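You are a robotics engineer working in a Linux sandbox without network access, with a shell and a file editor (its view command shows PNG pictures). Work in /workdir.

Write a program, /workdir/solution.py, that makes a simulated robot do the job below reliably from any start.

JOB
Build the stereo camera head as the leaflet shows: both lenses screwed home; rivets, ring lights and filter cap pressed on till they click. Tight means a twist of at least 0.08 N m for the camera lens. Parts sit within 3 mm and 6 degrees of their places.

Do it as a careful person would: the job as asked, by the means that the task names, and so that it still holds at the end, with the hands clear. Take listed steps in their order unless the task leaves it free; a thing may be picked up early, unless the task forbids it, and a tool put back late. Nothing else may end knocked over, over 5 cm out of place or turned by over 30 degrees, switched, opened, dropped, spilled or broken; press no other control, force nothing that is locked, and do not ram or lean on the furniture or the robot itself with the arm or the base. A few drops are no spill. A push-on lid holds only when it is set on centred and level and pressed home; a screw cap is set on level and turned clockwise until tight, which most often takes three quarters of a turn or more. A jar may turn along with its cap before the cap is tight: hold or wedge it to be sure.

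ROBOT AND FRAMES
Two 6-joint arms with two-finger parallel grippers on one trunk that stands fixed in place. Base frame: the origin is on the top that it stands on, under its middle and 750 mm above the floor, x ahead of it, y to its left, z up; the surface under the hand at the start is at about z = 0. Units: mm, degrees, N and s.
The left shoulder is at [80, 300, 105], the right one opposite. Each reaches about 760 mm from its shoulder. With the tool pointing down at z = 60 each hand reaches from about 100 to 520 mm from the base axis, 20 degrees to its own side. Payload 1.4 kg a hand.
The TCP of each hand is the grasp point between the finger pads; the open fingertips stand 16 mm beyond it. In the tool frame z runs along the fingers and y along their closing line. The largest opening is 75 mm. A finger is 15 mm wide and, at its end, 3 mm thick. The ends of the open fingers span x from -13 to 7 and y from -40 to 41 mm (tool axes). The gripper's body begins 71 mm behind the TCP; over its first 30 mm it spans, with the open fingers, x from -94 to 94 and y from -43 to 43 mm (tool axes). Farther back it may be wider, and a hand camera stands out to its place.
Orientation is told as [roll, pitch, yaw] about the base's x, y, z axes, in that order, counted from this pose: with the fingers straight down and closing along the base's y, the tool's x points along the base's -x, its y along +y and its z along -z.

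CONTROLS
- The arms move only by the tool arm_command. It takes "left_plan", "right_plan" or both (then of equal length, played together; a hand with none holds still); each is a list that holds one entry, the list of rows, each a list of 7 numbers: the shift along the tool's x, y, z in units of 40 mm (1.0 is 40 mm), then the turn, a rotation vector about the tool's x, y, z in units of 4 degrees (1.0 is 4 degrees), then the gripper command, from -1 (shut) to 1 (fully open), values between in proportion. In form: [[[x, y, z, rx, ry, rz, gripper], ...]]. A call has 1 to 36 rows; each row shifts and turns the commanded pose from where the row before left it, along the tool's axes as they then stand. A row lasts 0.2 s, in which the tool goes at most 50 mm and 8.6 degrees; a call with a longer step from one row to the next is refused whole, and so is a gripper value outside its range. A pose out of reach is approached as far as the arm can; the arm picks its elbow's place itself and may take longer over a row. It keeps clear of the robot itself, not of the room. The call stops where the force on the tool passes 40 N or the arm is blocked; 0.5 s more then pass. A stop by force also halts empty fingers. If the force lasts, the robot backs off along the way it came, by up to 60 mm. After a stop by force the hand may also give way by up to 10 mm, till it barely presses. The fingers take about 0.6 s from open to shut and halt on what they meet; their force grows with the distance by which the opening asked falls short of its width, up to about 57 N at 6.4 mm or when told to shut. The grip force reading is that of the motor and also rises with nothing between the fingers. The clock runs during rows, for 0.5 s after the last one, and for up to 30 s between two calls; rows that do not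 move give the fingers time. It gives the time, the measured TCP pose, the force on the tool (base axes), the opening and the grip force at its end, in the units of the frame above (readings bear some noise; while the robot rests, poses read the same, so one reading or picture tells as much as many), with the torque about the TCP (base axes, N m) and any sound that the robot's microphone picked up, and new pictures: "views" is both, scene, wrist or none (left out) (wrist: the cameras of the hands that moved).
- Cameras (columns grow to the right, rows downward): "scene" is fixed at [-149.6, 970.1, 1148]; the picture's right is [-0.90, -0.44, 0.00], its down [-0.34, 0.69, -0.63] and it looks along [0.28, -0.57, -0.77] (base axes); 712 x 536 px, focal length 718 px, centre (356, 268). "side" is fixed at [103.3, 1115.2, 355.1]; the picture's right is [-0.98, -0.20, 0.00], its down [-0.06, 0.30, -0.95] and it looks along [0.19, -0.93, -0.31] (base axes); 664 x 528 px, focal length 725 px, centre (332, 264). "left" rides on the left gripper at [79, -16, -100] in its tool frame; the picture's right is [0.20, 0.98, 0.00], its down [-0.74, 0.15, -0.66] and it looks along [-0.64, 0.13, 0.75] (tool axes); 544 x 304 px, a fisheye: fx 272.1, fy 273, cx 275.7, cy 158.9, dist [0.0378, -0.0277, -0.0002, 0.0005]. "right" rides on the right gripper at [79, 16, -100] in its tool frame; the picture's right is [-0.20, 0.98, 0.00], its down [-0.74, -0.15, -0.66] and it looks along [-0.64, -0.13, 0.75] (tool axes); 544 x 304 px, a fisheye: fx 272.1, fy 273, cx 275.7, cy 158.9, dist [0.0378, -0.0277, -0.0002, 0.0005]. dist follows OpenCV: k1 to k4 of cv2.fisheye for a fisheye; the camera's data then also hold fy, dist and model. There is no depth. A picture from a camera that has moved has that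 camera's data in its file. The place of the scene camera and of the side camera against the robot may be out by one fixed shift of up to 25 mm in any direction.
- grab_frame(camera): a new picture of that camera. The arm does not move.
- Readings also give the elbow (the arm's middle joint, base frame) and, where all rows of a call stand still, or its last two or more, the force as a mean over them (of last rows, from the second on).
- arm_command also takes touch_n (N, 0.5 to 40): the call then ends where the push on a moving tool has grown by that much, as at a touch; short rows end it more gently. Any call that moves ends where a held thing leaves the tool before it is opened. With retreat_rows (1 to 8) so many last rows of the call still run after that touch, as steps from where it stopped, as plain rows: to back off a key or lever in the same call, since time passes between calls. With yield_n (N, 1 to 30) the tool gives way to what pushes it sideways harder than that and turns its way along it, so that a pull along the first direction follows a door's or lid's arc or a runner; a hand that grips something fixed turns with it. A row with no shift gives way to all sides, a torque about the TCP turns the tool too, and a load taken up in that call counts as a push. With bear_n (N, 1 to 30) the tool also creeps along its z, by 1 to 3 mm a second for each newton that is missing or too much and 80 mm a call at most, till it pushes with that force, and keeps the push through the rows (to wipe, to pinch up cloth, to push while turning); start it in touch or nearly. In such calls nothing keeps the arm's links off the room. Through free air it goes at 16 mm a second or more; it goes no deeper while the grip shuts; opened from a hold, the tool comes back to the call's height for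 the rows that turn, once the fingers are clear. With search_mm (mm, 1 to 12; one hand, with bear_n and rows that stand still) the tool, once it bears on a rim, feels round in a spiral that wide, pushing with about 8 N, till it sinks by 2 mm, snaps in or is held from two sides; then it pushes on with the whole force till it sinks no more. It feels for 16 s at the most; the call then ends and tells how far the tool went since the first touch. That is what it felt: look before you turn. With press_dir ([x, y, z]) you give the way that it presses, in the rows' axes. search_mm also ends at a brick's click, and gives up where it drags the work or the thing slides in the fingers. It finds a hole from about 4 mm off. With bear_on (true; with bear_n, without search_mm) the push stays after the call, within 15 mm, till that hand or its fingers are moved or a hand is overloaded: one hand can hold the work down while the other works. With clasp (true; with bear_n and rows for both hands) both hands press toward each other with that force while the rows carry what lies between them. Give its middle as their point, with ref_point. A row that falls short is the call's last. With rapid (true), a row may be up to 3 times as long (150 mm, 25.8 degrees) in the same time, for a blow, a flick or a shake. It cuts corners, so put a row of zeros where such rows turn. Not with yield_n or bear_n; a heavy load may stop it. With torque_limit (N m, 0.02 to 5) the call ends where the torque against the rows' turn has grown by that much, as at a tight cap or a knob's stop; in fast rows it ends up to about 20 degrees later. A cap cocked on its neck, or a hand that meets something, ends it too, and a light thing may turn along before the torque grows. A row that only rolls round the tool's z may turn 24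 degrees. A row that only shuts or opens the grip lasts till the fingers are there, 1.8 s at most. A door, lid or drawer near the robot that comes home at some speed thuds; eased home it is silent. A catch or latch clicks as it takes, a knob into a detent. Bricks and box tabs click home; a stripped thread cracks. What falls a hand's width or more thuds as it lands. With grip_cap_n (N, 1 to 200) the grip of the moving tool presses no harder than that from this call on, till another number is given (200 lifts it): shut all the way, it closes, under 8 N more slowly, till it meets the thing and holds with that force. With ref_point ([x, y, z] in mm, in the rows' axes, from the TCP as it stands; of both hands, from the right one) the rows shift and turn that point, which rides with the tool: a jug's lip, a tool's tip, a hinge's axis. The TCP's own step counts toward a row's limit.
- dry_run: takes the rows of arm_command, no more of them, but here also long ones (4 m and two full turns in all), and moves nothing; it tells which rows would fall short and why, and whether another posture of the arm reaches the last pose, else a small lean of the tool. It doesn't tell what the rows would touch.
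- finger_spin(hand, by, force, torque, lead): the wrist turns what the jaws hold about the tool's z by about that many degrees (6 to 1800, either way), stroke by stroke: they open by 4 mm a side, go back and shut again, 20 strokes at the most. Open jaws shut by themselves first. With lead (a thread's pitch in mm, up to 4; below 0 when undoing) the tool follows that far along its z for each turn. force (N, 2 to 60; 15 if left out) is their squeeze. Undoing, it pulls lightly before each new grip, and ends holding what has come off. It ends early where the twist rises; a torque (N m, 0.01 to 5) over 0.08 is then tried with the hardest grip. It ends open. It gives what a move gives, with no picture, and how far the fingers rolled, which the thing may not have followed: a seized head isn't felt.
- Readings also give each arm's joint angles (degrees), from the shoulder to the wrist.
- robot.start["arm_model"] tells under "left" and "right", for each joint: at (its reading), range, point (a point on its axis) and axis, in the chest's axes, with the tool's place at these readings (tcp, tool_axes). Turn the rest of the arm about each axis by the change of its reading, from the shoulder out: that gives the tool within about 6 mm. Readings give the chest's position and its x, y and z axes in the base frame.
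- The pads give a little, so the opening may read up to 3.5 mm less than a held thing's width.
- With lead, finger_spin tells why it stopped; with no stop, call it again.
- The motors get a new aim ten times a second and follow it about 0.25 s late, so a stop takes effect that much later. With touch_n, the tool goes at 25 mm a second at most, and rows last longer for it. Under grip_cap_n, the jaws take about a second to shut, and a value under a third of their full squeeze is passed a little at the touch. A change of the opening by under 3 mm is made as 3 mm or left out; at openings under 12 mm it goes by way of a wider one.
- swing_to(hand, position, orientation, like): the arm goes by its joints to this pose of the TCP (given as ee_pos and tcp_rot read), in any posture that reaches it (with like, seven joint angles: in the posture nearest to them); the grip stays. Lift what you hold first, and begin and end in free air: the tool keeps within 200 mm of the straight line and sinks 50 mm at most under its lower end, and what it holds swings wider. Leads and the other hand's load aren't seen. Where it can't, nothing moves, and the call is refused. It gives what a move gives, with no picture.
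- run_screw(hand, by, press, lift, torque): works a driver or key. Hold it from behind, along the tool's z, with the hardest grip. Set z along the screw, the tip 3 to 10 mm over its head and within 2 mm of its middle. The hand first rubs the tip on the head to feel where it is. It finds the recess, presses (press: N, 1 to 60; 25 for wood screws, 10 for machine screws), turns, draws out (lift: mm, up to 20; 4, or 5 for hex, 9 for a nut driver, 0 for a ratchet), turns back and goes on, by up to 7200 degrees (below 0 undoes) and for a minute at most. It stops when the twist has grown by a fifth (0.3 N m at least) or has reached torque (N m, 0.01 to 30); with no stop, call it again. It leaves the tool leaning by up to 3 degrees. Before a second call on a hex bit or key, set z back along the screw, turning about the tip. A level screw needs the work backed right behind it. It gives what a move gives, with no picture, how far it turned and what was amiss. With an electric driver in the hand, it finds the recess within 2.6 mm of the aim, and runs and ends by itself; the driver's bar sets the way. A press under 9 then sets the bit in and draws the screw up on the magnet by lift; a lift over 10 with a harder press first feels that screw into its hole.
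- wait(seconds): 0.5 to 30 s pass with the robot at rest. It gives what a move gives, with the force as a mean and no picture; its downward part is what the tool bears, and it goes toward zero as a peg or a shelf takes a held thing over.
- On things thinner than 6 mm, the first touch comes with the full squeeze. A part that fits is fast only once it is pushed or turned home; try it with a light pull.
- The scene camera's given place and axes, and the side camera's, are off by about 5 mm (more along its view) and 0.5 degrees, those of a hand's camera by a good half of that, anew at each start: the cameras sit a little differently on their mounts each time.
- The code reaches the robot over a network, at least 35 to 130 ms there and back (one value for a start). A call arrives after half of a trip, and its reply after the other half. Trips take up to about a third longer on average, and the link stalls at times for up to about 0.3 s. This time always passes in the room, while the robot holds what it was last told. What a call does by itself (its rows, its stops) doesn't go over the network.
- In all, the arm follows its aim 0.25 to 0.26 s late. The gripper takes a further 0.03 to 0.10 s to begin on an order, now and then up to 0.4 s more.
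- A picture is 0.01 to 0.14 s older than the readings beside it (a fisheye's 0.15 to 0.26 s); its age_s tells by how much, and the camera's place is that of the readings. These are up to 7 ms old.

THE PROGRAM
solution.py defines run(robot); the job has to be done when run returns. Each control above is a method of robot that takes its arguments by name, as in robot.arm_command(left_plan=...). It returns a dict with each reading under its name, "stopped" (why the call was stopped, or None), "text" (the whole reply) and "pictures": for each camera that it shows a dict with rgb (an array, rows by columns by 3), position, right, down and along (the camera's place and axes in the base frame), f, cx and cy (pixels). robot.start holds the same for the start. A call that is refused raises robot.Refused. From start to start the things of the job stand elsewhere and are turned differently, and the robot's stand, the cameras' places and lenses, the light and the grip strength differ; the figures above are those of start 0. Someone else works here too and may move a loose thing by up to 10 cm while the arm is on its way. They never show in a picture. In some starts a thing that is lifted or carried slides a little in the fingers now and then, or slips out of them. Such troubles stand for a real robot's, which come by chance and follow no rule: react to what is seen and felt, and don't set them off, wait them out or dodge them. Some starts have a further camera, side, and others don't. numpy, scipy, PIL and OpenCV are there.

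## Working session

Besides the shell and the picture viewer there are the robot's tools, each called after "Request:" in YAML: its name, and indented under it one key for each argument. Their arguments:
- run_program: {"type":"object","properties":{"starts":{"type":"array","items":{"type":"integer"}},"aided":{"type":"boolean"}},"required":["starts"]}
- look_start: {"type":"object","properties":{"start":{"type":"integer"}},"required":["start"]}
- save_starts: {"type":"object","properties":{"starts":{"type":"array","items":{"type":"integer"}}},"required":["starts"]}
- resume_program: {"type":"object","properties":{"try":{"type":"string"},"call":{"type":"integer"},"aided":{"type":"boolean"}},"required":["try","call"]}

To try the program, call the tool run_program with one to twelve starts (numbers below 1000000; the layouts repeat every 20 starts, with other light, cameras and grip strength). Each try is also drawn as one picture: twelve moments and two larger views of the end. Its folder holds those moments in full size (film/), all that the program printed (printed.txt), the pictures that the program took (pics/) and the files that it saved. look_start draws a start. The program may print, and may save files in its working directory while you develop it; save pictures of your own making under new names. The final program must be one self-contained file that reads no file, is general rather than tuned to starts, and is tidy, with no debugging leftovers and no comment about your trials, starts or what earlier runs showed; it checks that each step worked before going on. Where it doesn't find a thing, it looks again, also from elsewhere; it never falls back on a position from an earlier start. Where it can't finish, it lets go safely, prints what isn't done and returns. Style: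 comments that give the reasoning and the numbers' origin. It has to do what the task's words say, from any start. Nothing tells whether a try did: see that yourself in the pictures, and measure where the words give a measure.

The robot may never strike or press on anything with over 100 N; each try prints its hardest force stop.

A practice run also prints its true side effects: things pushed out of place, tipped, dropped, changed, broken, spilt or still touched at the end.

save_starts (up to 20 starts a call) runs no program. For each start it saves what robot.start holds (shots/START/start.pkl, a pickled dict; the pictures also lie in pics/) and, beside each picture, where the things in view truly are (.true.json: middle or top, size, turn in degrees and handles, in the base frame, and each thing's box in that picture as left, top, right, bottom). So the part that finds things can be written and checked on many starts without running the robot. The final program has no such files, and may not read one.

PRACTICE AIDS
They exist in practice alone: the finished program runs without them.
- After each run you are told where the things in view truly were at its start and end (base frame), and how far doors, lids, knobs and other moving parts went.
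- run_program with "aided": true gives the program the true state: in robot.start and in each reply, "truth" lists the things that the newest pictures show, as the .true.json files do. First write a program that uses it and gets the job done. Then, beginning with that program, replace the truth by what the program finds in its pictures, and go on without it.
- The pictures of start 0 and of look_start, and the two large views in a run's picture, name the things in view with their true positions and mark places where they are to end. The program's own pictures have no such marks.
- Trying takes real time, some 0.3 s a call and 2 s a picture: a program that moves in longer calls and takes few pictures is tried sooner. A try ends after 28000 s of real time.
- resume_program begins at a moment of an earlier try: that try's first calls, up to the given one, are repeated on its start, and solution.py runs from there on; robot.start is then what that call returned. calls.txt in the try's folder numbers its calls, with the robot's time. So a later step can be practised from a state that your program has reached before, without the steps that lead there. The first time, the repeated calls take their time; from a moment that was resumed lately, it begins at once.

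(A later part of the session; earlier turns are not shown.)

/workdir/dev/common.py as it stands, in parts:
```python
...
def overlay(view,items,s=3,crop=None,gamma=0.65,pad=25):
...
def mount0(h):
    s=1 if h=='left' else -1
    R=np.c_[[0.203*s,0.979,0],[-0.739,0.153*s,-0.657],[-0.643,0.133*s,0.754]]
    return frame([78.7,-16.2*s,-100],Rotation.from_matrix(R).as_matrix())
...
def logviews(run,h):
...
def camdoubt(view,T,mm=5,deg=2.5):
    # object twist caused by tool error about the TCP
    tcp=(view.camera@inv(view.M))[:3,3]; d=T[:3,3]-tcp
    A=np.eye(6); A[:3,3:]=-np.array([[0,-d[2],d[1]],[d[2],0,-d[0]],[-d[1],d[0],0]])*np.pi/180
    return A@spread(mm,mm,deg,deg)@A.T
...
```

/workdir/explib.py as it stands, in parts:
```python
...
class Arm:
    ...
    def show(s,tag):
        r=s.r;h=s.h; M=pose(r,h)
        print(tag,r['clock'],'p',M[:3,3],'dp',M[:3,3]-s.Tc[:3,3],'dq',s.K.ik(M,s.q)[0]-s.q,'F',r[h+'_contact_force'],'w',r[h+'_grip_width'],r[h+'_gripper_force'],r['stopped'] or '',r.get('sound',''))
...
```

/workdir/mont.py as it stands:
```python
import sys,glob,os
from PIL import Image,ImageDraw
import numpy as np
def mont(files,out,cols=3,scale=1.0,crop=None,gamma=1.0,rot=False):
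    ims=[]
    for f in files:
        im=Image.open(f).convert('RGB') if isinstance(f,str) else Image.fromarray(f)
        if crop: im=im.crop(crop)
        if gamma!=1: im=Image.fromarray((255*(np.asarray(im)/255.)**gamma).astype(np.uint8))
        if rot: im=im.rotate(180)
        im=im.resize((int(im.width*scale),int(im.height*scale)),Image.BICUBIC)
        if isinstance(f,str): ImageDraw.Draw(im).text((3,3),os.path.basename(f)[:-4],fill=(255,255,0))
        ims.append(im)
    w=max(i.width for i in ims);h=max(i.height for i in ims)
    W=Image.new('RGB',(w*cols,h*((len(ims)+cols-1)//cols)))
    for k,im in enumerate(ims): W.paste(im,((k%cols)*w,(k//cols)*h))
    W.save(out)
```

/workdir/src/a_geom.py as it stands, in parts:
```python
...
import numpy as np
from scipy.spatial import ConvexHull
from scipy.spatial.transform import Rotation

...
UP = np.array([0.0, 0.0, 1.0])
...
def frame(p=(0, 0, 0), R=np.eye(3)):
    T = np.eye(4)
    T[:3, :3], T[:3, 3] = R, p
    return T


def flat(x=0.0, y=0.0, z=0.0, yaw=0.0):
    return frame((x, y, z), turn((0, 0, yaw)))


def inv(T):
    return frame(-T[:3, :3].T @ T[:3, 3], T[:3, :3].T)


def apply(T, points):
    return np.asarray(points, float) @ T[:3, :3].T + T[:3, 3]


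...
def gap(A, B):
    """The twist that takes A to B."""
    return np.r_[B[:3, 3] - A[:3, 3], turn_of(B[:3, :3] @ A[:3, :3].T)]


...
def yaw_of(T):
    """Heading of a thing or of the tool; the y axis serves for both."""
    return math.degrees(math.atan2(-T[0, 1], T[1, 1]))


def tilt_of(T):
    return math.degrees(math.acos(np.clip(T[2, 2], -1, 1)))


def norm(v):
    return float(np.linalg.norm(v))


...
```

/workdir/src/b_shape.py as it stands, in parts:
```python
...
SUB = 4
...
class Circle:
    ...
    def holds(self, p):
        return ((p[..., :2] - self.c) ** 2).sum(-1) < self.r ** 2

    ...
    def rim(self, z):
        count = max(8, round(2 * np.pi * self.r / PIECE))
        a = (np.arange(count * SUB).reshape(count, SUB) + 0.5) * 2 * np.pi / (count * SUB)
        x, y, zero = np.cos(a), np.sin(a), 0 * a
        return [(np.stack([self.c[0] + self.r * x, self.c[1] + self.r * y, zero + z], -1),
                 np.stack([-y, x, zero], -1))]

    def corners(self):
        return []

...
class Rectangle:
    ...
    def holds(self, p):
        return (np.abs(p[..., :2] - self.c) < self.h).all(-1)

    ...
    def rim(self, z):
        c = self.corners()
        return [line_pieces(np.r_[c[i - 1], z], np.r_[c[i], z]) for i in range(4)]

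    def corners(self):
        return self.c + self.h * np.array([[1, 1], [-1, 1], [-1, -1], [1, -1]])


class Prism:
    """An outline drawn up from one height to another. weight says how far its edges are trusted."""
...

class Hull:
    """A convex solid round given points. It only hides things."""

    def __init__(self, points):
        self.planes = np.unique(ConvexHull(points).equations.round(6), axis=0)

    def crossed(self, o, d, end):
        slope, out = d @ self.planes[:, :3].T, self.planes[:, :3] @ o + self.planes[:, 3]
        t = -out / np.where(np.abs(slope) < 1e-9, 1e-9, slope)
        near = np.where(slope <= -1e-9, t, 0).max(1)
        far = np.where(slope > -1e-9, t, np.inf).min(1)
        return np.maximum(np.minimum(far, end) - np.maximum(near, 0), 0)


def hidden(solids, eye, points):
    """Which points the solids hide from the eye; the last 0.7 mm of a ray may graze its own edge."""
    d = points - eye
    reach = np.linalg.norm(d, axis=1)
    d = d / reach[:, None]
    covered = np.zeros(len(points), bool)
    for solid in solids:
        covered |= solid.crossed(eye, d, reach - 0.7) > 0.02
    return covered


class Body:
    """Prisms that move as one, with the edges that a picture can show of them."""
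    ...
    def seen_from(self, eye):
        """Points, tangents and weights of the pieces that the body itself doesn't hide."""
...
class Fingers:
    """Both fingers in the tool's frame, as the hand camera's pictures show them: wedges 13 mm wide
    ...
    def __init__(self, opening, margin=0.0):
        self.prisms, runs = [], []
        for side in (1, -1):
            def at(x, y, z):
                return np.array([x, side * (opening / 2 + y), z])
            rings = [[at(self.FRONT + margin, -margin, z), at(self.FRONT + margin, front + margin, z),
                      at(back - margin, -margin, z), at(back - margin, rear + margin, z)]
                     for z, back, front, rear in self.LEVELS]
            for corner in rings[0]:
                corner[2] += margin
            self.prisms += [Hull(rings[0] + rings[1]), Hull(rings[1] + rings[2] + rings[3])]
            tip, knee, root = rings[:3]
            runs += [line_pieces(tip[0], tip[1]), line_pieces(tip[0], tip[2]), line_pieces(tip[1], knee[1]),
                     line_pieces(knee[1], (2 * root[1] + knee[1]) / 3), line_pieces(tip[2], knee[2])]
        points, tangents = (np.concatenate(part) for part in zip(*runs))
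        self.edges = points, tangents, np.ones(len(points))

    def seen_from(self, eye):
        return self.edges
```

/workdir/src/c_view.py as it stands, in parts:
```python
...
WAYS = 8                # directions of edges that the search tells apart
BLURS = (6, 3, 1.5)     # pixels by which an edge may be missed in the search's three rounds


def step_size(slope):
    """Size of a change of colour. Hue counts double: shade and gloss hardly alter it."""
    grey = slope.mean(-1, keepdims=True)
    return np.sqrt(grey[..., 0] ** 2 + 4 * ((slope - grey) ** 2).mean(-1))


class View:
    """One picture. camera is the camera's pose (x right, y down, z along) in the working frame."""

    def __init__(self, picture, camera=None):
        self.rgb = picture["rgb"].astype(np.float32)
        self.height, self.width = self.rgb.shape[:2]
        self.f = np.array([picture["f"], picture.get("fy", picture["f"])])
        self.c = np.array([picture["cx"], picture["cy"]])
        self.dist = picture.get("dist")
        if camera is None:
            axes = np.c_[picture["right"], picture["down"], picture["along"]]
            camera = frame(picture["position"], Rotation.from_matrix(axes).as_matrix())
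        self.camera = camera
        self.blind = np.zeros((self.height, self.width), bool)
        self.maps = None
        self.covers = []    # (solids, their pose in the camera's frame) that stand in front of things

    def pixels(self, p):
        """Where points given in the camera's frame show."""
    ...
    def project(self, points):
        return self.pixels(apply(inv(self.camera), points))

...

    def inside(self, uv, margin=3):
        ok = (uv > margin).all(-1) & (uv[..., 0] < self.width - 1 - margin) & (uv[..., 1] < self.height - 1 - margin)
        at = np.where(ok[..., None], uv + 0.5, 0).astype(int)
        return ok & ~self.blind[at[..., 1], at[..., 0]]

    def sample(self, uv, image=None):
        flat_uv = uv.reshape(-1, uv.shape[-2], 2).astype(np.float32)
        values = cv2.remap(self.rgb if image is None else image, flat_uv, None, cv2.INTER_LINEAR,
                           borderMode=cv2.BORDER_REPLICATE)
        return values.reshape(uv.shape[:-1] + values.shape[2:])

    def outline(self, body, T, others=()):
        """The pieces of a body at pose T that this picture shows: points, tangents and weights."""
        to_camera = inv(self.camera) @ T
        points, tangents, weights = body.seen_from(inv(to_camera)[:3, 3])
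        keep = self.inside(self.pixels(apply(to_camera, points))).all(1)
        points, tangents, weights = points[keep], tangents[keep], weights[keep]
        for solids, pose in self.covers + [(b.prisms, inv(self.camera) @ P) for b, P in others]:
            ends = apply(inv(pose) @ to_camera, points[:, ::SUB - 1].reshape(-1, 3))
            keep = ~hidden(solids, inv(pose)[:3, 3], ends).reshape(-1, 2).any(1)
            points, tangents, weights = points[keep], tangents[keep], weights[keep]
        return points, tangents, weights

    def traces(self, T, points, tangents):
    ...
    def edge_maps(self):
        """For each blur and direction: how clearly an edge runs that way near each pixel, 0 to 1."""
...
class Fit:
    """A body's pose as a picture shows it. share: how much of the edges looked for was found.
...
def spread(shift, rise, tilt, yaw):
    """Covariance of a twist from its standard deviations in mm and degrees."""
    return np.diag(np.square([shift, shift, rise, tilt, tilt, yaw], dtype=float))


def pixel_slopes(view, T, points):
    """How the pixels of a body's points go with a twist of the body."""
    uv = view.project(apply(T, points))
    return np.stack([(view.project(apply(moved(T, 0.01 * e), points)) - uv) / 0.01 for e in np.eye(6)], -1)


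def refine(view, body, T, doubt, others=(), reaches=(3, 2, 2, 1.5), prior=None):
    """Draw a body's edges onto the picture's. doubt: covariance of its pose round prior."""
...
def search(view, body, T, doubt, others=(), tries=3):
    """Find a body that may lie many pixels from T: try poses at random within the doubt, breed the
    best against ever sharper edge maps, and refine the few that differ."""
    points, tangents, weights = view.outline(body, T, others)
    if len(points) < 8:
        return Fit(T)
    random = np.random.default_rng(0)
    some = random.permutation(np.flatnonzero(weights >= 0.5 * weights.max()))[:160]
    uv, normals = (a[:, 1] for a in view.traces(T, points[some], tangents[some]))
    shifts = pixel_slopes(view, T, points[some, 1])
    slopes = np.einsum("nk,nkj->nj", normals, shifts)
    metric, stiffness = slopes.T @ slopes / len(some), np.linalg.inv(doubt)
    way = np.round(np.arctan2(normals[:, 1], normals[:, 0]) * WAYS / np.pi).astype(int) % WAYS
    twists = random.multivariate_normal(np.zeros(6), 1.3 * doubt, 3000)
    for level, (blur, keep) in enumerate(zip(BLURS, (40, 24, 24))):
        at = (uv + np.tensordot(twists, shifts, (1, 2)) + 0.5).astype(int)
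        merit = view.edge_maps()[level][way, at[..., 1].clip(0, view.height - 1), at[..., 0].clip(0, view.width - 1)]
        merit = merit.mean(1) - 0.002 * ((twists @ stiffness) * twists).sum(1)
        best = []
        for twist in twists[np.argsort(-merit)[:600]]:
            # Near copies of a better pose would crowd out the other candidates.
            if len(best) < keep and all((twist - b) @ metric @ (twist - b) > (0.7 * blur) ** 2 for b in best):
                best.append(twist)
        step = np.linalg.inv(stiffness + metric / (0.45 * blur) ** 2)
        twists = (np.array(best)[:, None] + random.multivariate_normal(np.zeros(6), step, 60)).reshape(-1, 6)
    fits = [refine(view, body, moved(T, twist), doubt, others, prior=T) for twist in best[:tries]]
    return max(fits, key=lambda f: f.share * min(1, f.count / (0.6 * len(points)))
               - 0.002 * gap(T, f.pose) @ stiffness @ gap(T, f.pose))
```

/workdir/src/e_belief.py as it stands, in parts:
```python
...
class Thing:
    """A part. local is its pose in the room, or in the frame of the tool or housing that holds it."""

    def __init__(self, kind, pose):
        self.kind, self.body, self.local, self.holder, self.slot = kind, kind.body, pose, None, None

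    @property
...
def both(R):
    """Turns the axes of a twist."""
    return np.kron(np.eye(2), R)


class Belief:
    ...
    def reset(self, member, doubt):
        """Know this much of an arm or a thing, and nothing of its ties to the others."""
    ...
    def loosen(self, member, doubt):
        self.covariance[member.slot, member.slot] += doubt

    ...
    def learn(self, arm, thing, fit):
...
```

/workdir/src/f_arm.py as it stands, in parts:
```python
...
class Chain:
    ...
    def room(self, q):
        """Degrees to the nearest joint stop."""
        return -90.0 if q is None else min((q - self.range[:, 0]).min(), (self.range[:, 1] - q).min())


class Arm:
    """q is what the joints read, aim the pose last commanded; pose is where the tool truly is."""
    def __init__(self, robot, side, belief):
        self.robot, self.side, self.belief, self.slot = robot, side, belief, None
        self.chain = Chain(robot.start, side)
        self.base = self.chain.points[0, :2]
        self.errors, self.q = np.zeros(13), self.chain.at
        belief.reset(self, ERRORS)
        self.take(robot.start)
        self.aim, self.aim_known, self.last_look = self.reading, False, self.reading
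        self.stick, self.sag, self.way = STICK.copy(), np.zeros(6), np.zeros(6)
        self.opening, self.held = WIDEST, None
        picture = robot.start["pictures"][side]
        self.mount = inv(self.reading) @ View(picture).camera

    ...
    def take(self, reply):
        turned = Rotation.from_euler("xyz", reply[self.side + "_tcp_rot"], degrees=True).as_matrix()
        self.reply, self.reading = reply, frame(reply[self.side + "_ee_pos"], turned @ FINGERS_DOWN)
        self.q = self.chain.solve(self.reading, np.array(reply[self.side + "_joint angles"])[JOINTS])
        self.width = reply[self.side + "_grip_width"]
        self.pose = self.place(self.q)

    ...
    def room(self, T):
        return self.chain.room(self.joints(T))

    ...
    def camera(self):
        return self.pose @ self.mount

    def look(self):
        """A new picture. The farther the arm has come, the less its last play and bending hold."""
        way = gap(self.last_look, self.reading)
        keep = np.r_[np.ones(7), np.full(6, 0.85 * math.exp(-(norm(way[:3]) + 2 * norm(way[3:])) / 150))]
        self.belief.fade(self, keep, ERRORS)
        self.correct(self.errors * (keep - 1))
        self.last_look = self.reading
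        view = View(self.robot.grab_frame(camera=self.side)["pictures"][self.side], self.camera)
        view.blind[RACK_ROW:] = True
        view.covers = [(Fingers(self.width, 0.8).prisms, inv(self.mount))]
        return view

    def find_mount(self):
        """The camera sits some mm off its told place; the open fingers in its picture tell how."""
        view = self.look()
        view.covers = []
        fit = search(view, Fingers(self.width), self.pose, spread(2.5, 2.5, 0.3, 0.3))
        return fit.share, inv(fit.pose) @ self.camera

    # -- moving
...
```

```bash
cd /workdir
python - <<'E'
import re
s=open('src/c_view.py').read()
s=s.replace('''BLURS = (6, 3, 1.5)     # pixels by which an edge may be missed in the search's three rounds
''','''BLURS = (6, 3, 1.5)     # pixels by which an edge may be missed in the search's three rounds
# Colours are told against the white table's, which takes out light and colour cast: the
# logarithms of lightness, red over green and blue over green, and how far each strays.
COLOURS = {
    "slate": ((-1.0, -0.14, 0.16), (0.7, 0.11, 0.12)),
    "green": ((-1.15, -0.7, -0.35), (0.8, 0.42, 0.3)),
    "black": ((-2.6, -0.04, 0.08), (0.95, 0.25, 0.4)),
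    "brass": ((-1.2, 0.2, -0.9), (0.9, 0.22, 0.58)),
    "pale": ((-0.1, -0.045, 0.05), (0.5, 0.045, 0.045)),
    "orange": ((-0.8, 0.6, -0.7), (0.8, 0.3, 0.5)),
    "purple": ((-1.2, 0.4, 0.95), (0.8, 0.35, 0.5)),
}
''')
s=s.replace('''        self.maps = None
        self.covers''','''        self.maps, self.colours = None, {}
        self.covers''')
s=s.replace('''    def outline(self, body, T, others=()):
        """The pieces of a body at pose T that this picture shows: points, tangents and weights."""
        to_camera = inv(self.camera) @ T
        points, tangents, weights = body.seen_from(inv(to_camera)[:3, 3])
        keep = self.inside(self.pixels(apply(to_camera, points))).all(1)
        points, tangents, weights = points[keep], tangents[keep], weights[keep]
        for solids, pose in self.covers + [(b.prisms, inv(self.camera) @ P) for b, P in others]:
            ends = apply(inv(pose) @ to_camera, points[:, ::SUB - 1].reshape(-1, 3))
            keep = ~hidden(solids, inv(pose)[:3, 3], ends).reshape(-1, 2).any(1)
            points, tangents, weights = points[keep], tangents[keep], weights[keep]
        return points, tangents, weights
''','''    def shows(self, points, others=()):
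        """Which points lie in the picture and behind none of the other bodies (each with its pose)."""
        shown = self.inside(self.project(points))
        for body, T in others:
            shown[shown] = ~hidden(body.prisms, apply(inv(T), self.camera[:3, 3]), apply(inv(T), points[shown]))
        return shown

    def outline(self, body, T, others=()):
        """The pieces of a body at pose T that this picture shows: points, tangents and weights."""
        points, tangents, weights = body.seen_from(apply(inv(T), self.camera[:3, 3]))
        keep = self.shows(apply(T, points[:, ::SUB - 1].reshape(-1, 3)), others).reshape(-1, 2).all(1)
        return points[keep], tangents[keep], weights[keep]

    def mask(self, hulls, to_camera):
        """Go blind to where these hulls show."""
        cover = np.zeros(self.blind.shape, np.uint8)
        for hull in hulls:
            # Straight edges bend in a fisheye, so the points between the corners are drawn too.
            share = np.linspace(0, 1, 7)
            chain = [np.concatenate([a + s * (b - a) for a, b in hull.rails]).reshape(-1, 3) for s in share]
            for near, far in zip(chain, chain[1:]):
                uv = self.pixels(apply(to_camera, np.r_[near, far]))
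                cv2.fillConvexPoly(cover, cv2.convexHull(uv.round().astype(np.int32)), 1)
        self.blind |= cover > 0

    def colour(self, names):
        """How well each pixel matches any of these colours, 0 to 1."""
        if not self.colours:
            some = self.rgb[20:250:4, 30:-30:4].reshape(-1, 3)
            low, high = np.percentile(some.mean(1), [75, 95])   # the table, without gloss or shade
            white = some[(some.mean(1) >= low) & (some.mean(1) <= high)].mean(0)
            r, g, b = np.log((cv2.GaussianBlur(self.rgb, (0, 0), 1.2) + 6) / (white + 6)).transpose(2, 0, 1)
            tone = np.stack([(r + g + b) / 3, r - g, b - g], -1)
            for name, (middle, stray) in COLOURS.items():
                self.colours[name] = (1 / (1 + (((tone - middle) / stray) ** 2).sum(-1) ** 3)).astype(np.float32)
        return np.max([self.colours[name] for name in names], axis=0)
''')
s=s.replace('''        self.covers = []    # (solids, their pose in the camera's frame) that stand in front of things
''','')
s+='''

def tint(view, kind, poses, others=()):
    """How well the colours suit a thing at each pose: its own on it, and not all round it.
    Gives that measure, 0 to 1, and the share of its surface that the picture shows."""
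    def colours(points, names):
        at = np.einsum("pij,nj->pni", poses[:, :3, :3], points) + poses[:, None, :3, 3]
        shown = view.shows(at.reshape(-1, 3), others).reshape(at.shape[:2])
        return view.sample(view.project(at), view.colour(names)), shown

    def mean(values, shown, guess):
        return ((values * shown).sum(1) + guess) / (shown.sum(1) + 1)

    on, shown = colours(kind.spots, kind.colours)
    # Its side hides the ground on one side of it or the air beside its top on the other.
    low, low_shown = colours(np.c_[kind.margin, np.zeros(len(kind.margin))], kind.colours[:1])
    high, high_shown = colours(np.c_[kind.margin, np.full(len(kind.margin), kind.height)], kind.colours[:1])
    key = np.minimum(mean(*colours(kind.spots, kind.colours[:1]), 0) / 0.3, 1)
    return key * mean(on, shown, 0.3) * (1 - mean(np.minimum(low, high), low_shown & high_shown, 0.5)), shown.mean(1)


def scan(view, kind, centre, radius, z):
    """Poses of an upright thing at this height within radius of the centre whose colours suit, best first."""
    steps = np.arange(-radius, radius + 1, kind.size / 8)
    places = np.array([(centre[0] + x, centre[1] + y, z) for x in steps for y in steps if math.hypot(x, y) <= radius])
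    # Only places that are near enough to be made out, and have the thing's colour nearby, are tried.
    near = cv2.dilate(view.colour(kind.colours[:1]) * ~view.blind, np.ones((kind.size // 2 + 1,) * 2, np.uint8))
    tops = places + kind.spots[:, 2].mean() * UP
    uv = view.project(tops)
    likely = (view.sample(uv[None], near)[0] > 0.5) & (np.abs(uv - view.c) < view.c + kind.size / 4).all(1)
    places = places[likely & (np.linalg.norm(tops - view.camera[:3, 3], axis=1) < 260 + 1.5 * kind.size)]
    if not len(places):
        return []
    merits, poses = [], []
    for yaw in range(0, kind.period or 1, 15):
        batch = np.tile(flat(yaw=yaw), (len(places), 1, 1))
        batch[:, :3, 3] = places
        suit, shown = tint(view, kind, batch)
        merits.append(suit * np.minimum(shown / 0.5, 1))
        poses.append(batch)
    merits, poses = np.concatenate(merits), np.concatenate(poses)
    best = []
    while merits.max() > 0.4 and len(best) < 6:
        best.append(poses[merits.argmax()])
        merits = merits * (np.linalg.norm(poses[:, :2, 3] - best[-1][:2, 3], axis=1) > min(0.8 * kind.size, 60))
    return best
'''
open('src/c_view.py','w').write(s)

s=open('src/b_shape.py').read()
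a=s.index('class Hull:'); b=s.index('def hidden(')
s=s[:a]+'''class Hull:
    """A convex solid between two rings of corners."""

    def __init__(self, first, second):
        self.rails = list(zip(first, second))


'''+s[b:]
s=s.replace("self.prisms += [Hull(rings[0] + rings[1]), Hull(rings[1] + rings[2] + rings[3])]","self.hulls += [Hull(a, b) for a, b in zip(rings, rings[1:])]").replace("self.prisms, runs = [], []","self.hulls, runs = [], []")
open('src/b_shape.py','w').write(s)
s=open('src/a_geom.py').read().replace("from scipy.spatial import ConvexHull\n","")
open('src/a_geom.py','w').write(s)
s=open('src/f_arm.py').read()
s=s.replace('''    def look(self):''','''    def look(self, fingers=False):''')
s=s.replace('''        view.covers = [(Fingers(self.width, 0.8).prisms, inv(self.mount))]
''','''        if not fingers:
            view.mask(Fingers(self.width, 0.8).hulls, inv(self.mount))
''').replace('''        view = self.look()
        view.covers = []
        fit = search(view,''','''        view = self.look(fingers=True)
        fit = search(view,''')
open('src/f_arm.py','w').write(s)
E
grep -n "class Fingers" -A32 src/b_shape.py | head -5; python - <<'E'
import pickle
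log=pickle.load(open('/workdir/runs/005_start7/log.pkl','rb'))
print(len(log),log[0].keys(),[ (e.get('tag'),list(e['r'].get('pictures',{}))) for e in log][:50])
E
```

```text
164:class Fingers:
165-    """Both fingers in the tool's frame, as the hand camera's pictures show them: wedges 13 mm wide
166-    and 2.8 mm thick at the tip, with an upright front and a back that slopes away from the camera."""
167-
168-    TIP = 16.0
28 dict_keys(['h', 'tag', 'T0', 'Ts', 'kw', 'r']) [('s', ['left']), ('s', ['left']), ('s', ['left']), ('s', ['left']), ('s', ['left']), ('f', ['left']), ('f', []), ('f', ['left']), ('f', []), ('f', ['left']), ('f', []), ('f', ['left']), ('f', []), ('s', ['right']), ('s', ['right']), ('s', ['right']), ('f', ['right']), ('f', []), ('f', ['right']), ('f', []), ('f', ['right']), ('f', []), ('f', ['right']), ('f', []), ('f', []), ('f', ['left']), ('f', []), ('f', [])]
```

```bash
cd /workdir; cat > src/d_parts.py <<'E'


# ---------------------------------------------------------------------------------------------
# The kit, measured in close pictures. Each part's origin is the middle of its underside.
# ---------------------------------------------------------------------------------------------

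CORNERS = [(a * 90.6, b * 32.5) for a in (1, -1) for b in (1, -1)]     # of the rivets
LENS_X = 50.0           # either lens's axis; the pins stand 16.5 mm to both sides of it
FLOOR_Z, SOCKET_Z, STANDOFF_Z, PIN_Z, WALL_Z = 18.3, 25.9, 25.8, 39.9, 42.0
BOARD_T, MOUNT_H, PLATE_T, PROJECTOR_H, LENS_H, SHANK = 2.4, 26.0, 3.5, 42.0, 32.0, 16.0


class Kind:
    """A sort of thing. colours: the first is its own, the others may show on it too.
    period: the turn after which it looks the same (0: round). rest: the height at which it is laid out.
    width: what the fingers close on. grips: places for the TCP, with the tool's heading, in its frame."""

    def __init__(self, name, prisms, colours, size, period, rest, width=0.0, grips=()):
        self.name, self.body, self.colours, self.size = name, Body(prisms), colours.split(), size
        self.period, self.rest, self.width, self.grips = period, rest, width, grips
        self.height = max(prism.top for prism in prisms)
        rims = np.concatenate([p[:, 1] for prism in prisms for p, _ in prism.outline.rim(0)])[:, :2]
        self.half = np.abs(rims).max(0)
        # Spots lie on its top faces; the margin runs round it and through its large holes.
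        grid = np.stack(np.meshgrid(*[np.linspace(-0.85, 0.85, 7)] * 2), -1).reshape(-1, 2) * self.half
        tops = np.max([prism.top * prism.holds(np.c_[grid, np.full(len(grid), prism.top - 0.01)]) for prism in prisms], 0)
        self.spots = np.c_[grid, tops][tops > 0]
        a = np.arange(16) * np.pi / 8
        around = np.c_[np.cos(a), np.sin(a)]
        around /= np.abs(around).max(1, keepdims=True) if period else 1
        self.margin = np.array([*(around * (self.half + 4 + 0.06 * size))]
                               + [hole.c for hole in prisms[0].holes for _ in range(3) if hole.r > 10])


def pin_holes():
    return [Circle(5.2, x, 0) for x in (16.5, -16.5)]


HOUSING = Kind(
    "housing",
    [Prism(Rectangle(200, 86), 0, FLOOR_Z), Prism(Rectangle(200, 86), FLOOR_Z, WALL_Z, [Rectangle(194.6, 80.6)]),
     Prism(Rectangle(27, 27), FLOOR_Z, SOCKET_Z, [Rectangle(21.5, 21.5)])]
    + [Prism(Rectangle(15, 15, np.sign(x) * 89.8, np.sign(y) * 32.8), FLOOR_Z, WALL_Z - 0.05, [Circle(6.5, x, y)])
       for x, y in CORNERS]
    + [Prism(Circle(diameter, side * LENS_X + x, 0), foot, top) for side in (1, -1) for x in (16.5, -16.5)
       for diameter, foot, top in ((8.55, FLOOR_Z, STANDOFF_Z), (3.0, STANDOFF_Z, PIN_Z))],
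    "slate black brass green", size=120, period=180, rest=0, width=2.7, grips=[((0, 41.6, 41), 0), ((0, -41.6, 41), 0)])
TRAY = Kind(
    "tray", [Prism(Rectangle(209, 239), 0, 4), Prism(Rectangle(209, 239), 4, 11.5, [Rectangle(204, 234)])],
    "slate black green pale orange purple", size=120, period=180, rest=0)
# Boards and mounts are held by their ends: a pin that meets one then can't swing it in the fingers.
BOARD = Kind(
    "sensor board",
    [Prism(Rectangle(44, 36), 0, BOARD_T, pin_holes()), Prism(Rectangle(10, 8), BOARD_T, BOARD_T + 0.15)],
    "green", size=44, period=180, rest=16, width=44, grips=[((0, 0, 12), 90)])
MOUNT = Kind(
    "lens mount",
    [Prism(Rectangle(42, 30), 0, 11.7, pin_holes() + [Circle(16.4)]), Prism(Circle(27), 11.7, MOUNT_H, [Circle(16.4)])],
    "black", size=42, period=180, rest=4, width=42, grips=[((0, 0, 18.5), 90)])
PROJECTOR = Kind(
    "dot projector",
    [Prism(Rectangle(20, 20), 0, 21.3), Prism(Circle(13.7), 21.3, 40), Prism(Circle(8.8), 40, PROJECTOR_H)],
    "brass black orange", size=28, period=90, rest=4, width=20, grips=[((0, 0, 26.5), 0), ((0, 0, 26.5), 90)])
PLATE = Kind(
    "face plate",
    [Prism(Rectangle(200, 86), 0, PLATE_T, [Circle(28.4, LENS_X, 0), Circle(28.4, -LENS_X, 0), Circle(15.3)]
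           + [Circle(7.15, x, y) for x, y in CORNERS])]
    + [Prism(Rectangle(44, 5.6, 0, y), PLATE_T, 19.1) for y in (40.1, -40.1)],
    "pale", size=120, period=180, rest=18, width=5.6, grips=[((0, 40.1, 22), 0), ((0, -40.1, 22), 0)])
RIVET = Kind(
    "rivet", [Prism(Circle(15), SHANK, 29), Prism(Circle(6), 0, SHANK, weight=0)],
    "orange", size=16, period=0, rest=6, width=15, grips=[((0, 0, 34.5), 0)])
LENS = Kind(
    "lens", [Prism(Circle(26.5), 12, 27.3), Prism(Circle(24), 27.3, LENS_H - 0.2),
             Prism(Circle(18.2), LENS_H - 0.2, LENS_H), Prism(Circle(16), 0, 12, weight=0)],
    "black slate", size=26, period=0, rest=6, width=26.5, grips=[((0, 0, 31), 0)])
CAP = Kind(
    "filter cap", [Prism(Circle(23), 0, 14.6)],
    "purple", size=24, period=0, rest=4, width=23, grips=[((0, 0, 19), 0)])
RING = Kind(
    "ring light", [Prism(Circle(47.8), 0, 11.7, [Circle(28.1)])],
    "pale", size=48, period=0, rest=4, width=47.8, grips=[((0, 0, 18.5), 0)])
E
cat > dev/d3.py <<'E'
exec(open('/workdir/dev/common.py').read())
ims=[]
pal=dict(slate=(70,110,160),green=(0,255,0),black=(255,0,0),brass=(255,255,0),pale=(255,255,255),orange=(255,128,0),purple=(200,0,255))
for run,h,k in (('005_start0','left',0),('005_start7','left',2),('005_start14','left',3),('005_start12','right',1),('005_start0','right',2),('005_start14','left',0)):
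    log=pickle.load(open(f'/workdir/runs/{run}/log.pkl','rb')); E=[e['r'] for e in log if h in e['r'].get('pictures',{})]
    x=E[k]; v=View(x['pictures'][h],mount0(h)); f=search(v,Fingers(x[h+'_grip_width']),np.eye(4),spread(2.5,2.5,.3,.3)); M=inv(f.pose)@mount0(h)
    v.mask(Fingers(x[h+'_grip_width'],0.8).hulls,inv(M)); v.blind[256:]=True
    im=sum(v.colour([n])[...,None]*np.array(c) for n,c in pal.items()); im[v.blind]=im[v.blind]*0.3+30
    ims+=[v.rgb.astype(np.uint8),np.clip(im,0,255).astype(np.uint8)]
mont(ims,'tmp/a.png',4,0.9)
E
python dev/d3.py
```

```text
(no output)
```

View /workdir/tmp/a.png

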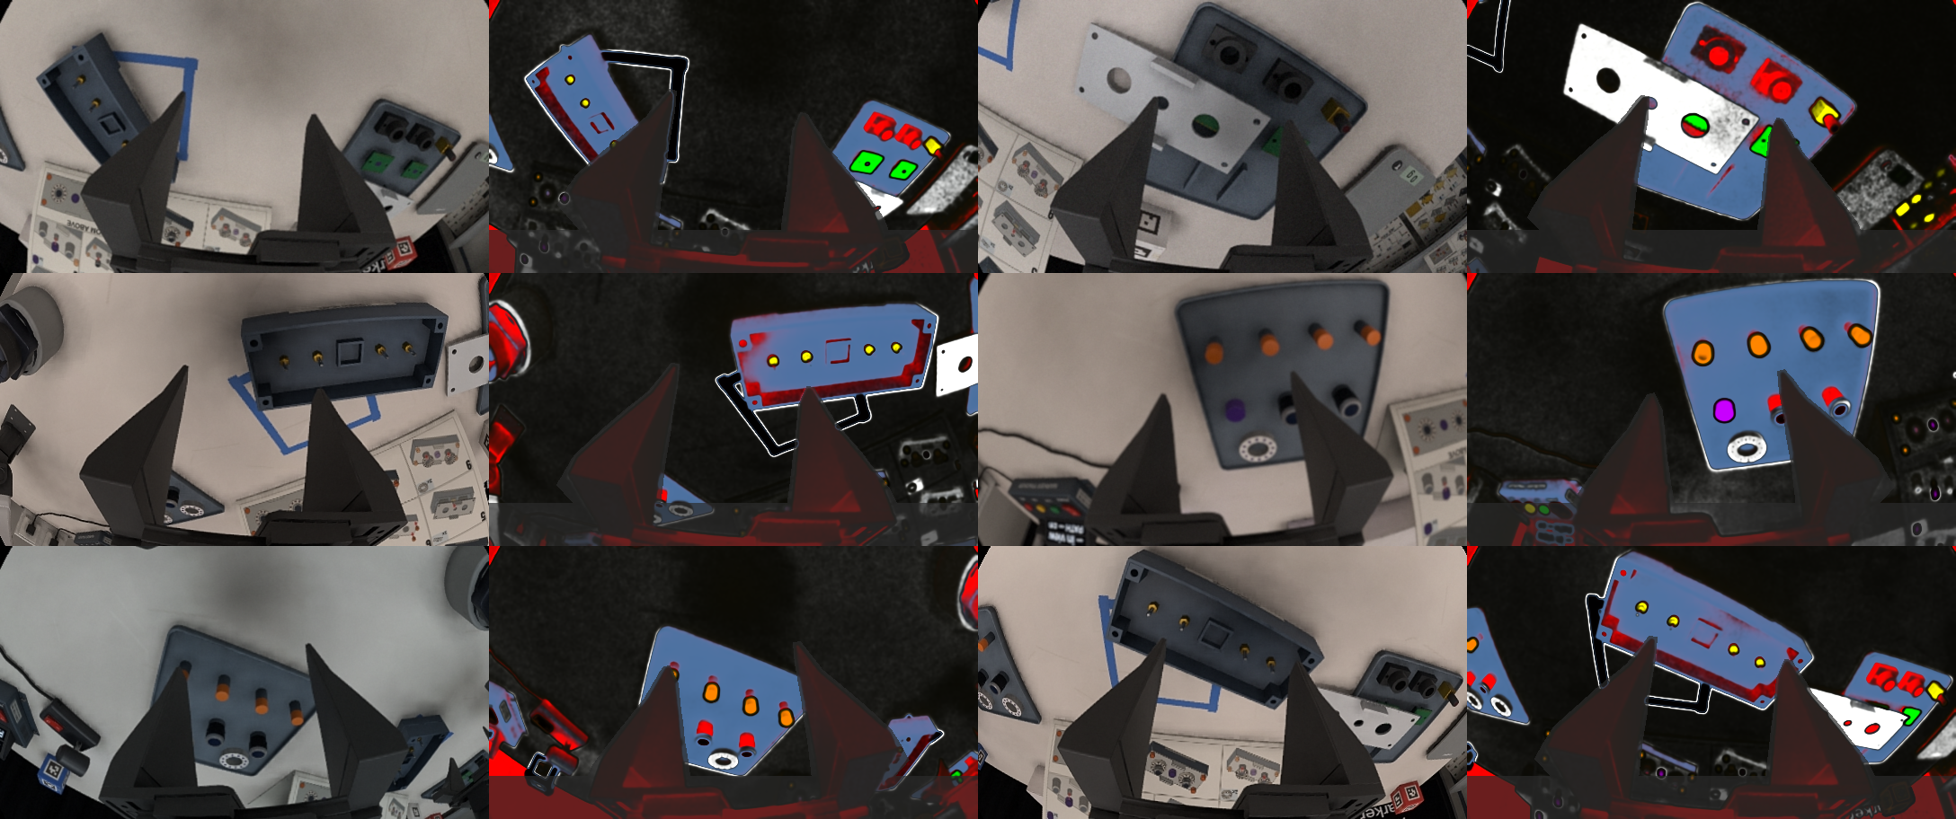

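```bash
cd /workdir; python - <<'E'
s=open('src/c_view.py').read()
s=s.replace('"black": ((-2.6, -0.04, 0.08), (0.95, 0.25, 0.4)),','"black": ((-2.35, -0.03, 0.05), (1.05, 0.16, 0.22)),')
s=s.replace('''        self.maps, self.colours = None, {}
''','''        self.maps, self.colours = None, {}
        some = self.rgb[20:250:4, 30:-30:4].reshape(-1, 3)
        low, high = np.percentile(some.mean(1), [75, 95])   # the table, without gloss or shade
        self.white = some[(some.mean(1) >= low) & (some.mean(1) <= high)].mean(0)
''')
s=s.replace('''            some = self.rgb[20:250:4, 30:-30:4].reshape(-1, 3)
            low, high = np.percentile(some.mean(1), [75, 95])   # the table, without gloss or shade
            white = some[(some.mean(1) >= low) & (some.mean(1) <= high)].mean(0)
            r, g, b = np.log((cv2.GaussianBlur(self.rgb, (0, 0), 1.2) + 6) / (white + 6)).transpose(2, 0, 1)
''','''            r, g, b = np.log((cv2.GaussianBlur(self.rgb, (0, 0), 1.2) + 6) / (self.white + 6)).transpose(2, 0, 1)
''')
open('src/c_view.py','w').write(s)
s=open('src/f_arm.py').read()
s=s.replace('''        if not fingers:
            view.mask(Fingers(self.width, 0.8).hulls, inv(self.mount))
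''','''        if not fingers:
            view.mask(Fingers(self.width, 0.8).hulls, inv(self.mount))
            view.white = self.cast * view.white.mean()
''')
s=s.replace('''        return fit.share, inv(fit.pose) @ self.camera
''','''        self.cast = view.white / view.white.mean()      # it stays, and this picture is mostly table
        log('mount', fit.share, gap(self.mount, inv(fit.pose) @ self.camera))  # DEV
        if fit.share > 0.55:
            self.mount = inv(fit.pose) @ self.camera
        return fit.share > 0.55
''')
s=s.replace("self.mount = inv(self.reading) @ View(picture).camera","self.mount, self.cast = inv(self.reading) @ View(picture).camera, np.ones(3)")
open('src/f_arm.py','w').write(s)
s=open('src/e_belief.py').read()
s=s.replace('''    def __init__(self, kind, pose):
        self.kind, self.body, self.local, self.holder, self.slot = kind, kind.body, pose, None, None
''','''    def __init__(self, kind):
        self.kind, self.body, self.local, self.holder, self.slot = kind, kind.body, np.eye(4), None, None
        self.known = False      # whether it is taken to be at that pose
        self.last_seen = None   # where, before it went missing
''')
open('src/e_belief.py','w').write(s)
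E
cat > src/g_watch.py <<'E'


# ---------------------------------------------------------------------------------------------
# Finding the things, and keeping track of them.
# ---------------------------------------------------------------------------------------------

KIT = [(TRAY, 2), (HOUSING, 1), (PLATE, 1), (BOARD, 2), (PROJECTOR, 1), (MOUNT, 2), (RING, 2), (CAP, 1),
       (RIVET, 4), (LENS, 2)]     # large things come first: they show up the arm's errors best
FOUND, SURE = 0.5, 0.62     # shares of edges: a right fit has 0.6 to 0.85, a wrong one under 0.4
SUITS = 0.4                 # the least for the colours


class Bench:
    """The two arms and the things on the table."""

    def __init__(self, robot):
        self.belief = Belief()
        self.arms = [Arm(robot, side, self.belief) for side in ("left", "right")]
        self.things = [Thing(kind) for kind, count in KIT for _ in range(count)]
        for thing in self.things:
            self.belief.reset(thing, np.eye(6))
        self.housing, self.plate = self.all(HOUSING)[0], self.all(PLATE)[0]

    def all(self, kind):
        return [thing for thing in self.things if thing.kind is kind]

    def near(self, point, radius):
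        return [t for t in self.things if t.known and norm(t.pose[:2, 3] - point[:2]) < radius + norm(t.kind.half)]

    def around(self, thing):
        """What may hide a thing, as bodies with their poses."""
        return [(t.body, t.pose) for t in self.near(thing.pose[:3, 3], norm(thing.kind.half) + 40)
                if t is not thing and t.kind is not TRAY]

    def hand_over(self, thing, holder, doubt, pose=None):
        """From now on the thing rides with this tool or housing, or (None) lies in the room."""
        pose = thing.pose if pose is None else pose
        axes = both(holder.pose[:3, :3].T) if holder else np.eye(6)
        thing.local, thing.holder = inv(holder.pose) @ pose if holder else pose, holder
        self.belief.reset(thing, axes @ doubt @ axes.T)

    def lose(self, thing):
        log('LOST', thing.kind.name, thing.pose[:3, 3])  # DEV
        thing.local, thing.holder, thing.known = thing.pose, None, False
        thing.last_seen = thing.local

    def good(self, view, thing, fit, others):
        suit = tint(view, thing.kind, fit.pose[None], others)[0][0]
        log(f'    {thing.kind.name} share {fit.share:.2f} n {fit.count} tint {suit:.2f}', gap(thing.pose, fit.pose))  # DEV
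        return fit.share > FOUND and fit.count >= 8 and suit > SUITS

    def sight(self, arm, view, thing):
        """Fit a known thing and learn from it. False if it isn't there, None if the view can't tell."""
        view.camera = arm.camera
        T, doubt, others = thing.pose, self.belief.doubt(arm, thing), self.around(thing)
        if norm(T[:3, 3] - arm.camera[:3, 3]) > 260 + 1.5 * thing.kind.size:
            return None
        points = view.outline(thing.body, T, others)[0]
        if len(points) < max(10, 0.3 * thing.kind.size):
            return None
        slopes = pixel_slopes(view, T, points[::5, 1])
        blur = math.sqrt(np.einsum("nki,ij,nkj->", slopes, doubt, slopes) / len(slopes))
        fit = refine(view, thing.body, T, 2 * doubt, others) if blur < 2.5 else Fit(T)
        if fit.share < SURE:
            fit = max(fit, search(view, thing.body, T, 2 * doubt, others), key=lambda f: f.share)
        stray = np.zeros((6, 6))
        if fit.share < SURE:
            # It may have been nudged, or have slid and swung between the pads.
            wide = np.diag(np.square([12, 0.5, 7, 1.5, 10, 1.5])) if thing.holder is arm else spread(5, 2, 2, 5)
            axes = both(thing.holder.pose[:3, :3]) if thing.holder else np.eye(6)
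            other = search(view, thing.body, T, 2 * doubt + axes @ wide @ axes.T, others)
            if other.share > fit.share + 0.1 and other.count > 0.6 * len(points):
                fit, stray = other, wide
        if not self.good(view, thing, fit, others):
            return False if tint(view, thing.kind, T[None], others)[1][0] > 0.5 else None
        self.belief.loosen(thing, stray)
        self.belief.learn(arm, thing, fit)
        return True

    def discover(self, arm, view, kind, centre, radius):
        """Look for missing things of this kind within radius of the centre."""
        missing = [thing for thing in self.all(kind) if not thing.known]
        view.camera = arm.camera
        for guess in scan(view, kind, centre, radius, kind.rest) if missing else ():
            if not missing or any(t.known and norm(t.pose[:2, 3] - guess[:2, 3]) < 0.7 * kind.size for t in self.all(kind)):
                continue
            thing = missing[0]
            # Flat things may lie on others; the rest stand on the table, in a tray or in a socket.
            rise, tilt = {PLATE: (8, 4), BOARD: (6, 4), TRAY: (0.3, 0.1), HOUSING: (0.3, 0.1)}.get(kind, (1.5, 0.7))
            self.hand_over(thing, None, spread(100, rise, tilt, 12 if kind.period else 0.01), guess)
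            # The colours have told its direction from the camera, but not its distance.
            sight = (guess[:3, 3] - arm.camera[:3, 3]) / norm(guess[:3, 3] - arm.camera[:3, 3])
            told = np.pad(np.eye(3) - np.outer(sight, sight), (0, 3)) / (2 + kind.size / 12) ** 2
            doubt = np.linalg.inv(np.linalg.inv(self.belief.doubt(arm, thing)) + told)
            others = self.around(thing)
            fit = search(view, thing.body, guess, doubt, others)
            if 0.3 < fit.share < SURE:
                fit = max(fit, search(view, thing.body, fit.pose, doubt / 3, others), key=lambda f: f.share)
            if self.good(view, thing, fit, others) and fit.share > SURE - 0.05:
                self.belief.learn(arm, thing, fit)
                view.camera = arm.camera
                thing.known = True
                missing.remove(thing)
                log('FOUND', kind.name, thing.pose[:3, 3], yaw_of(thing.pose), tilt_of(thing.pose))  # DEV
E
cat > dev/d4.py <<'E'
exec(open('/workdir/dev/common.py').read())
V=int(sys.argv[1])
def log(*a):
    if V or a[0] in('FOUND','LOST'): print(*[('%.2f'%x if isinstance(x,float) else x) for x in a])
class Fake:
    def grab_frame(s,camera): return s.r
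for s in map(int,sys.argv[2:]):
    R=Fake(); R.start=pickle.load(open(f'shots/{s}/start.pkl','rb')); B=Bench(R); ims=[]
    lg=pickle.load(open(f'/workdir/runs/005_start{s}/log.pkl','rb'))
    for arm in B.arms:
        E=[e['r'] for e in lg if arm.side in e['r'].get('pictures',{}) and e['tag']=='s']
        for k,r in enumerate(E):
            R.r=r; arm.take(r); t0=time.time()
            if k==0: arm.find_mount()
            v=arm.look()
            for t in B.things:
                if t.known and B.sight(arm,v,t) is False: B.lose(t)
            for kind,_ in KIT: B.discover(arm,v,kind,arm.pose[:3,3],260)
            print('--',s,arm.side,k,'%.1fs'%(time.time()-t0),arm.errors[:7])
            v.camera=arm.camera; ims.append(overlay(v,[(t.body,t.pose) for t in B.things if t.known],1))
    mont(ims,f'tmp/d{s}.png',3)
E
python dev/d4.py 1 0 2>&1 | head -90
```

```text
mount 0.81 [-2.77 -0.99 -2.21 -0.16  0.28  0.02]
    tray share 0.55 n 408 tint 0.80 [ 15.86  48.1  -17.27  -1.09   1.24  -2.99]
    tray share 0.57 n 448 tint 0.65 [ 35.37 -35.97 -57.45   9.13   5.58  -0.82]
    tray share 0.56 n 396 tint 0.78 [ 76.06  11.19 -16.06   0.66   1.18  -3.01]
    tray share 0.30 n 597 tint 0.49 [ 42.31  -5.86 -21.12  -6.48  21.82  -2.62]
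    tray share 0.20 n 424 tint 0.27 [  2.84 -19.25  11.06  -0.74  -5.22 -14.63]
    tray share 0.42 n 483 tint 0.63 [ 32.56 -64.67 -33.92   7.12   4.35  -0.51]
    housing share 0.66 n 450 tint 0.90 [11.82  6.33  0.26 -2.04  0.01 -2.15]
FOUND housing [293.54 161.08  -0.01] 27.89 0.01
    lens mount share 0.77 n 110 tint 0.61 [11.94 32.88 -0.47  0.01  0.41 25.33]
FOUND lens mount [239.89 518.03   3.79] 84.80 0.34
Traceback (most recent call last):
  File "/workdir/dev/d4.py", line 18, in <module>
    for kind,_ in KIT: B.discover(arm,v,kind,arm.pose[:3,3],260)
                       ~~~~~~~~~~^^^^^^^^^^^^^^^^^^^^^^^^^^^^^^^
  File "/workdir/src/g_watch.py", line 84, in discover
    for guess in scan(view, kind, centre, radius, kind.rest) if missing else ():
                 ~~~~^^^^^^^^^^^^^^^^^^^^^^^^^^^^^^^^^^^^^^^
  File "/workdir/src/c_view.py", line 272, in scan
    likely = (view.sample(uv[None], near)[0] > 0.5) & (np.abs(uv - view.c) < view.c + kind.size / 4).all(1)
              ~~~~~~~~~~~^^^^^^^^^^^^^^^^
  File "/workdir/src/c_view.py", line 85, in sample
    values = cv2.remap(self.rgb if image is None else image, flat_uv, None, cv2.INTER_LINEAR,
cv2.error: OpenCV(4.12.0) /io/opencv/modules/imgproc/src/imgwarp.cpp:1713: error: (-215:Assertion failed) dst.cols < SHRT_MAX && dst.rows < SHRT_MAX && src.cols < SHRT_MAX && src.rows < SHRT_MAX in function 'remap'
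```

```bash
cd /workdir; python - <<'E'
s=open('src/c_view.py').read()
s=s.replace('''    def inside(self, uv, margin=3):
        ok = (uv > margin).all(-1) & (uv[..., 0] < self.width - 1 - margin) & (uv[..., 1] < self.height - 1 - margin)
        at = np.where(ok[..., None], uv + 0.5, 0).astype(int)
        return ok & ~self.blind[at[..., 1], at[..., 0]]

    def sample(self, uv, image=None):
        flat_uv = uv.reshape(-1, uv.shape[-2], 2).astype(np.float32)
        values = cv2.remap(self.rgb if image is None else image, flat_uv, None, cv2.INTER_LINEAR,
                           borderMode=cv2.BORDER_REPLICATE)
        return values.reshape(uv.shape[:-1] + values.shape[2:])
''','''    def at(self, uv):
        """Rows and columns of the nearest pixels."""
        at = (uv + 0.5).astype(int)
        return at[..., 1].clip(0, self.height - 1), at[..., 0].clip(0, self.width - 1)

    def sample(self, uv):
        rows = uv.reshape(-1, uv.shape[-2], 2).astype(np.float32)
        return cv2.remap(self.rgb, rows, None, cv2.INTER_LINEAR, borderMode=cv2.BORDER_REPLICATE).reshape(*uv.shape[:-1], 3)
''')
s=s.replace("shown = self.inside(self.project(points))","shown = ~self.blind[self.at(self.project(points))]")
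s=s.replace('''        self.blind = np.zeros((self.height, self.width), bool)
''','''        self.blind = np.pad(np.zeros((self.height - 8, self.width - 8), bool), 4, constant_values=True)
''')
s=s.replace("return view.sample(view.project(at), view.colour(names)), shown","return view.colour(names)[view.at(view.project(at))], shown")
s=s.replace("(view.sample(uv[None], near)[0] > 0.5)","(near[view.at(uv)] > 0.5)")
s=s.replace('''        at = (uv + np.tensordot(twists, shifts, (1, 2)) + 0.5).astype(int)
        merit = view.edge_maps()[level][way, at[..., 1].clip(0, view.height - 1), at[..., 0].clip(0, view.width - 1)]
''','''        rows, columns = view.at(uv + np.tensordot(twists, shifts, (1, 2)))
        merit = view.edge_maps()[level][way, rows, columns]
''')
open('src/c_view.py','w').write(s)
E
cat > dev/d5.py <<'E'
exec(open('/workdir/dev/common.py').read())
ims=[]
for run,k in (('005_start0',1),('005_start7',1)):
    vs,_=logviews(run,'right'); v=vs[k]
    g=scan(v,TRAY,v.camera[:3,3],260,0); 
    f=max([search(v,TRAY.body,T,camdoubt(v,T)+spread(8,1,1,6)) for T in g[:2]],key=lambda f:f.share); print(len(g),f.share,f.count,f.pose[:3,3])
    ims.append(overlay(v,[(TRAY.body,f.pose)],3,'auto',pad=8))
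mont(ims,'tmp/a.png',2)
E
sed -i 's/v.covers=\[(Fingers(x\[h+._grip_width.\],0.8).prisms,inv(M))\];/v.mask(Fingers(x[h+"_grip_width"],0.8).hulls,inv(M));/' dev/common.py; python dev/d5.py
```

```text
6 0.5222024545428011 516 [ 326.4  -164.82  -22.73]
6 0.6448950479209129 528 [ 336.57 -222.07    0.38]
```

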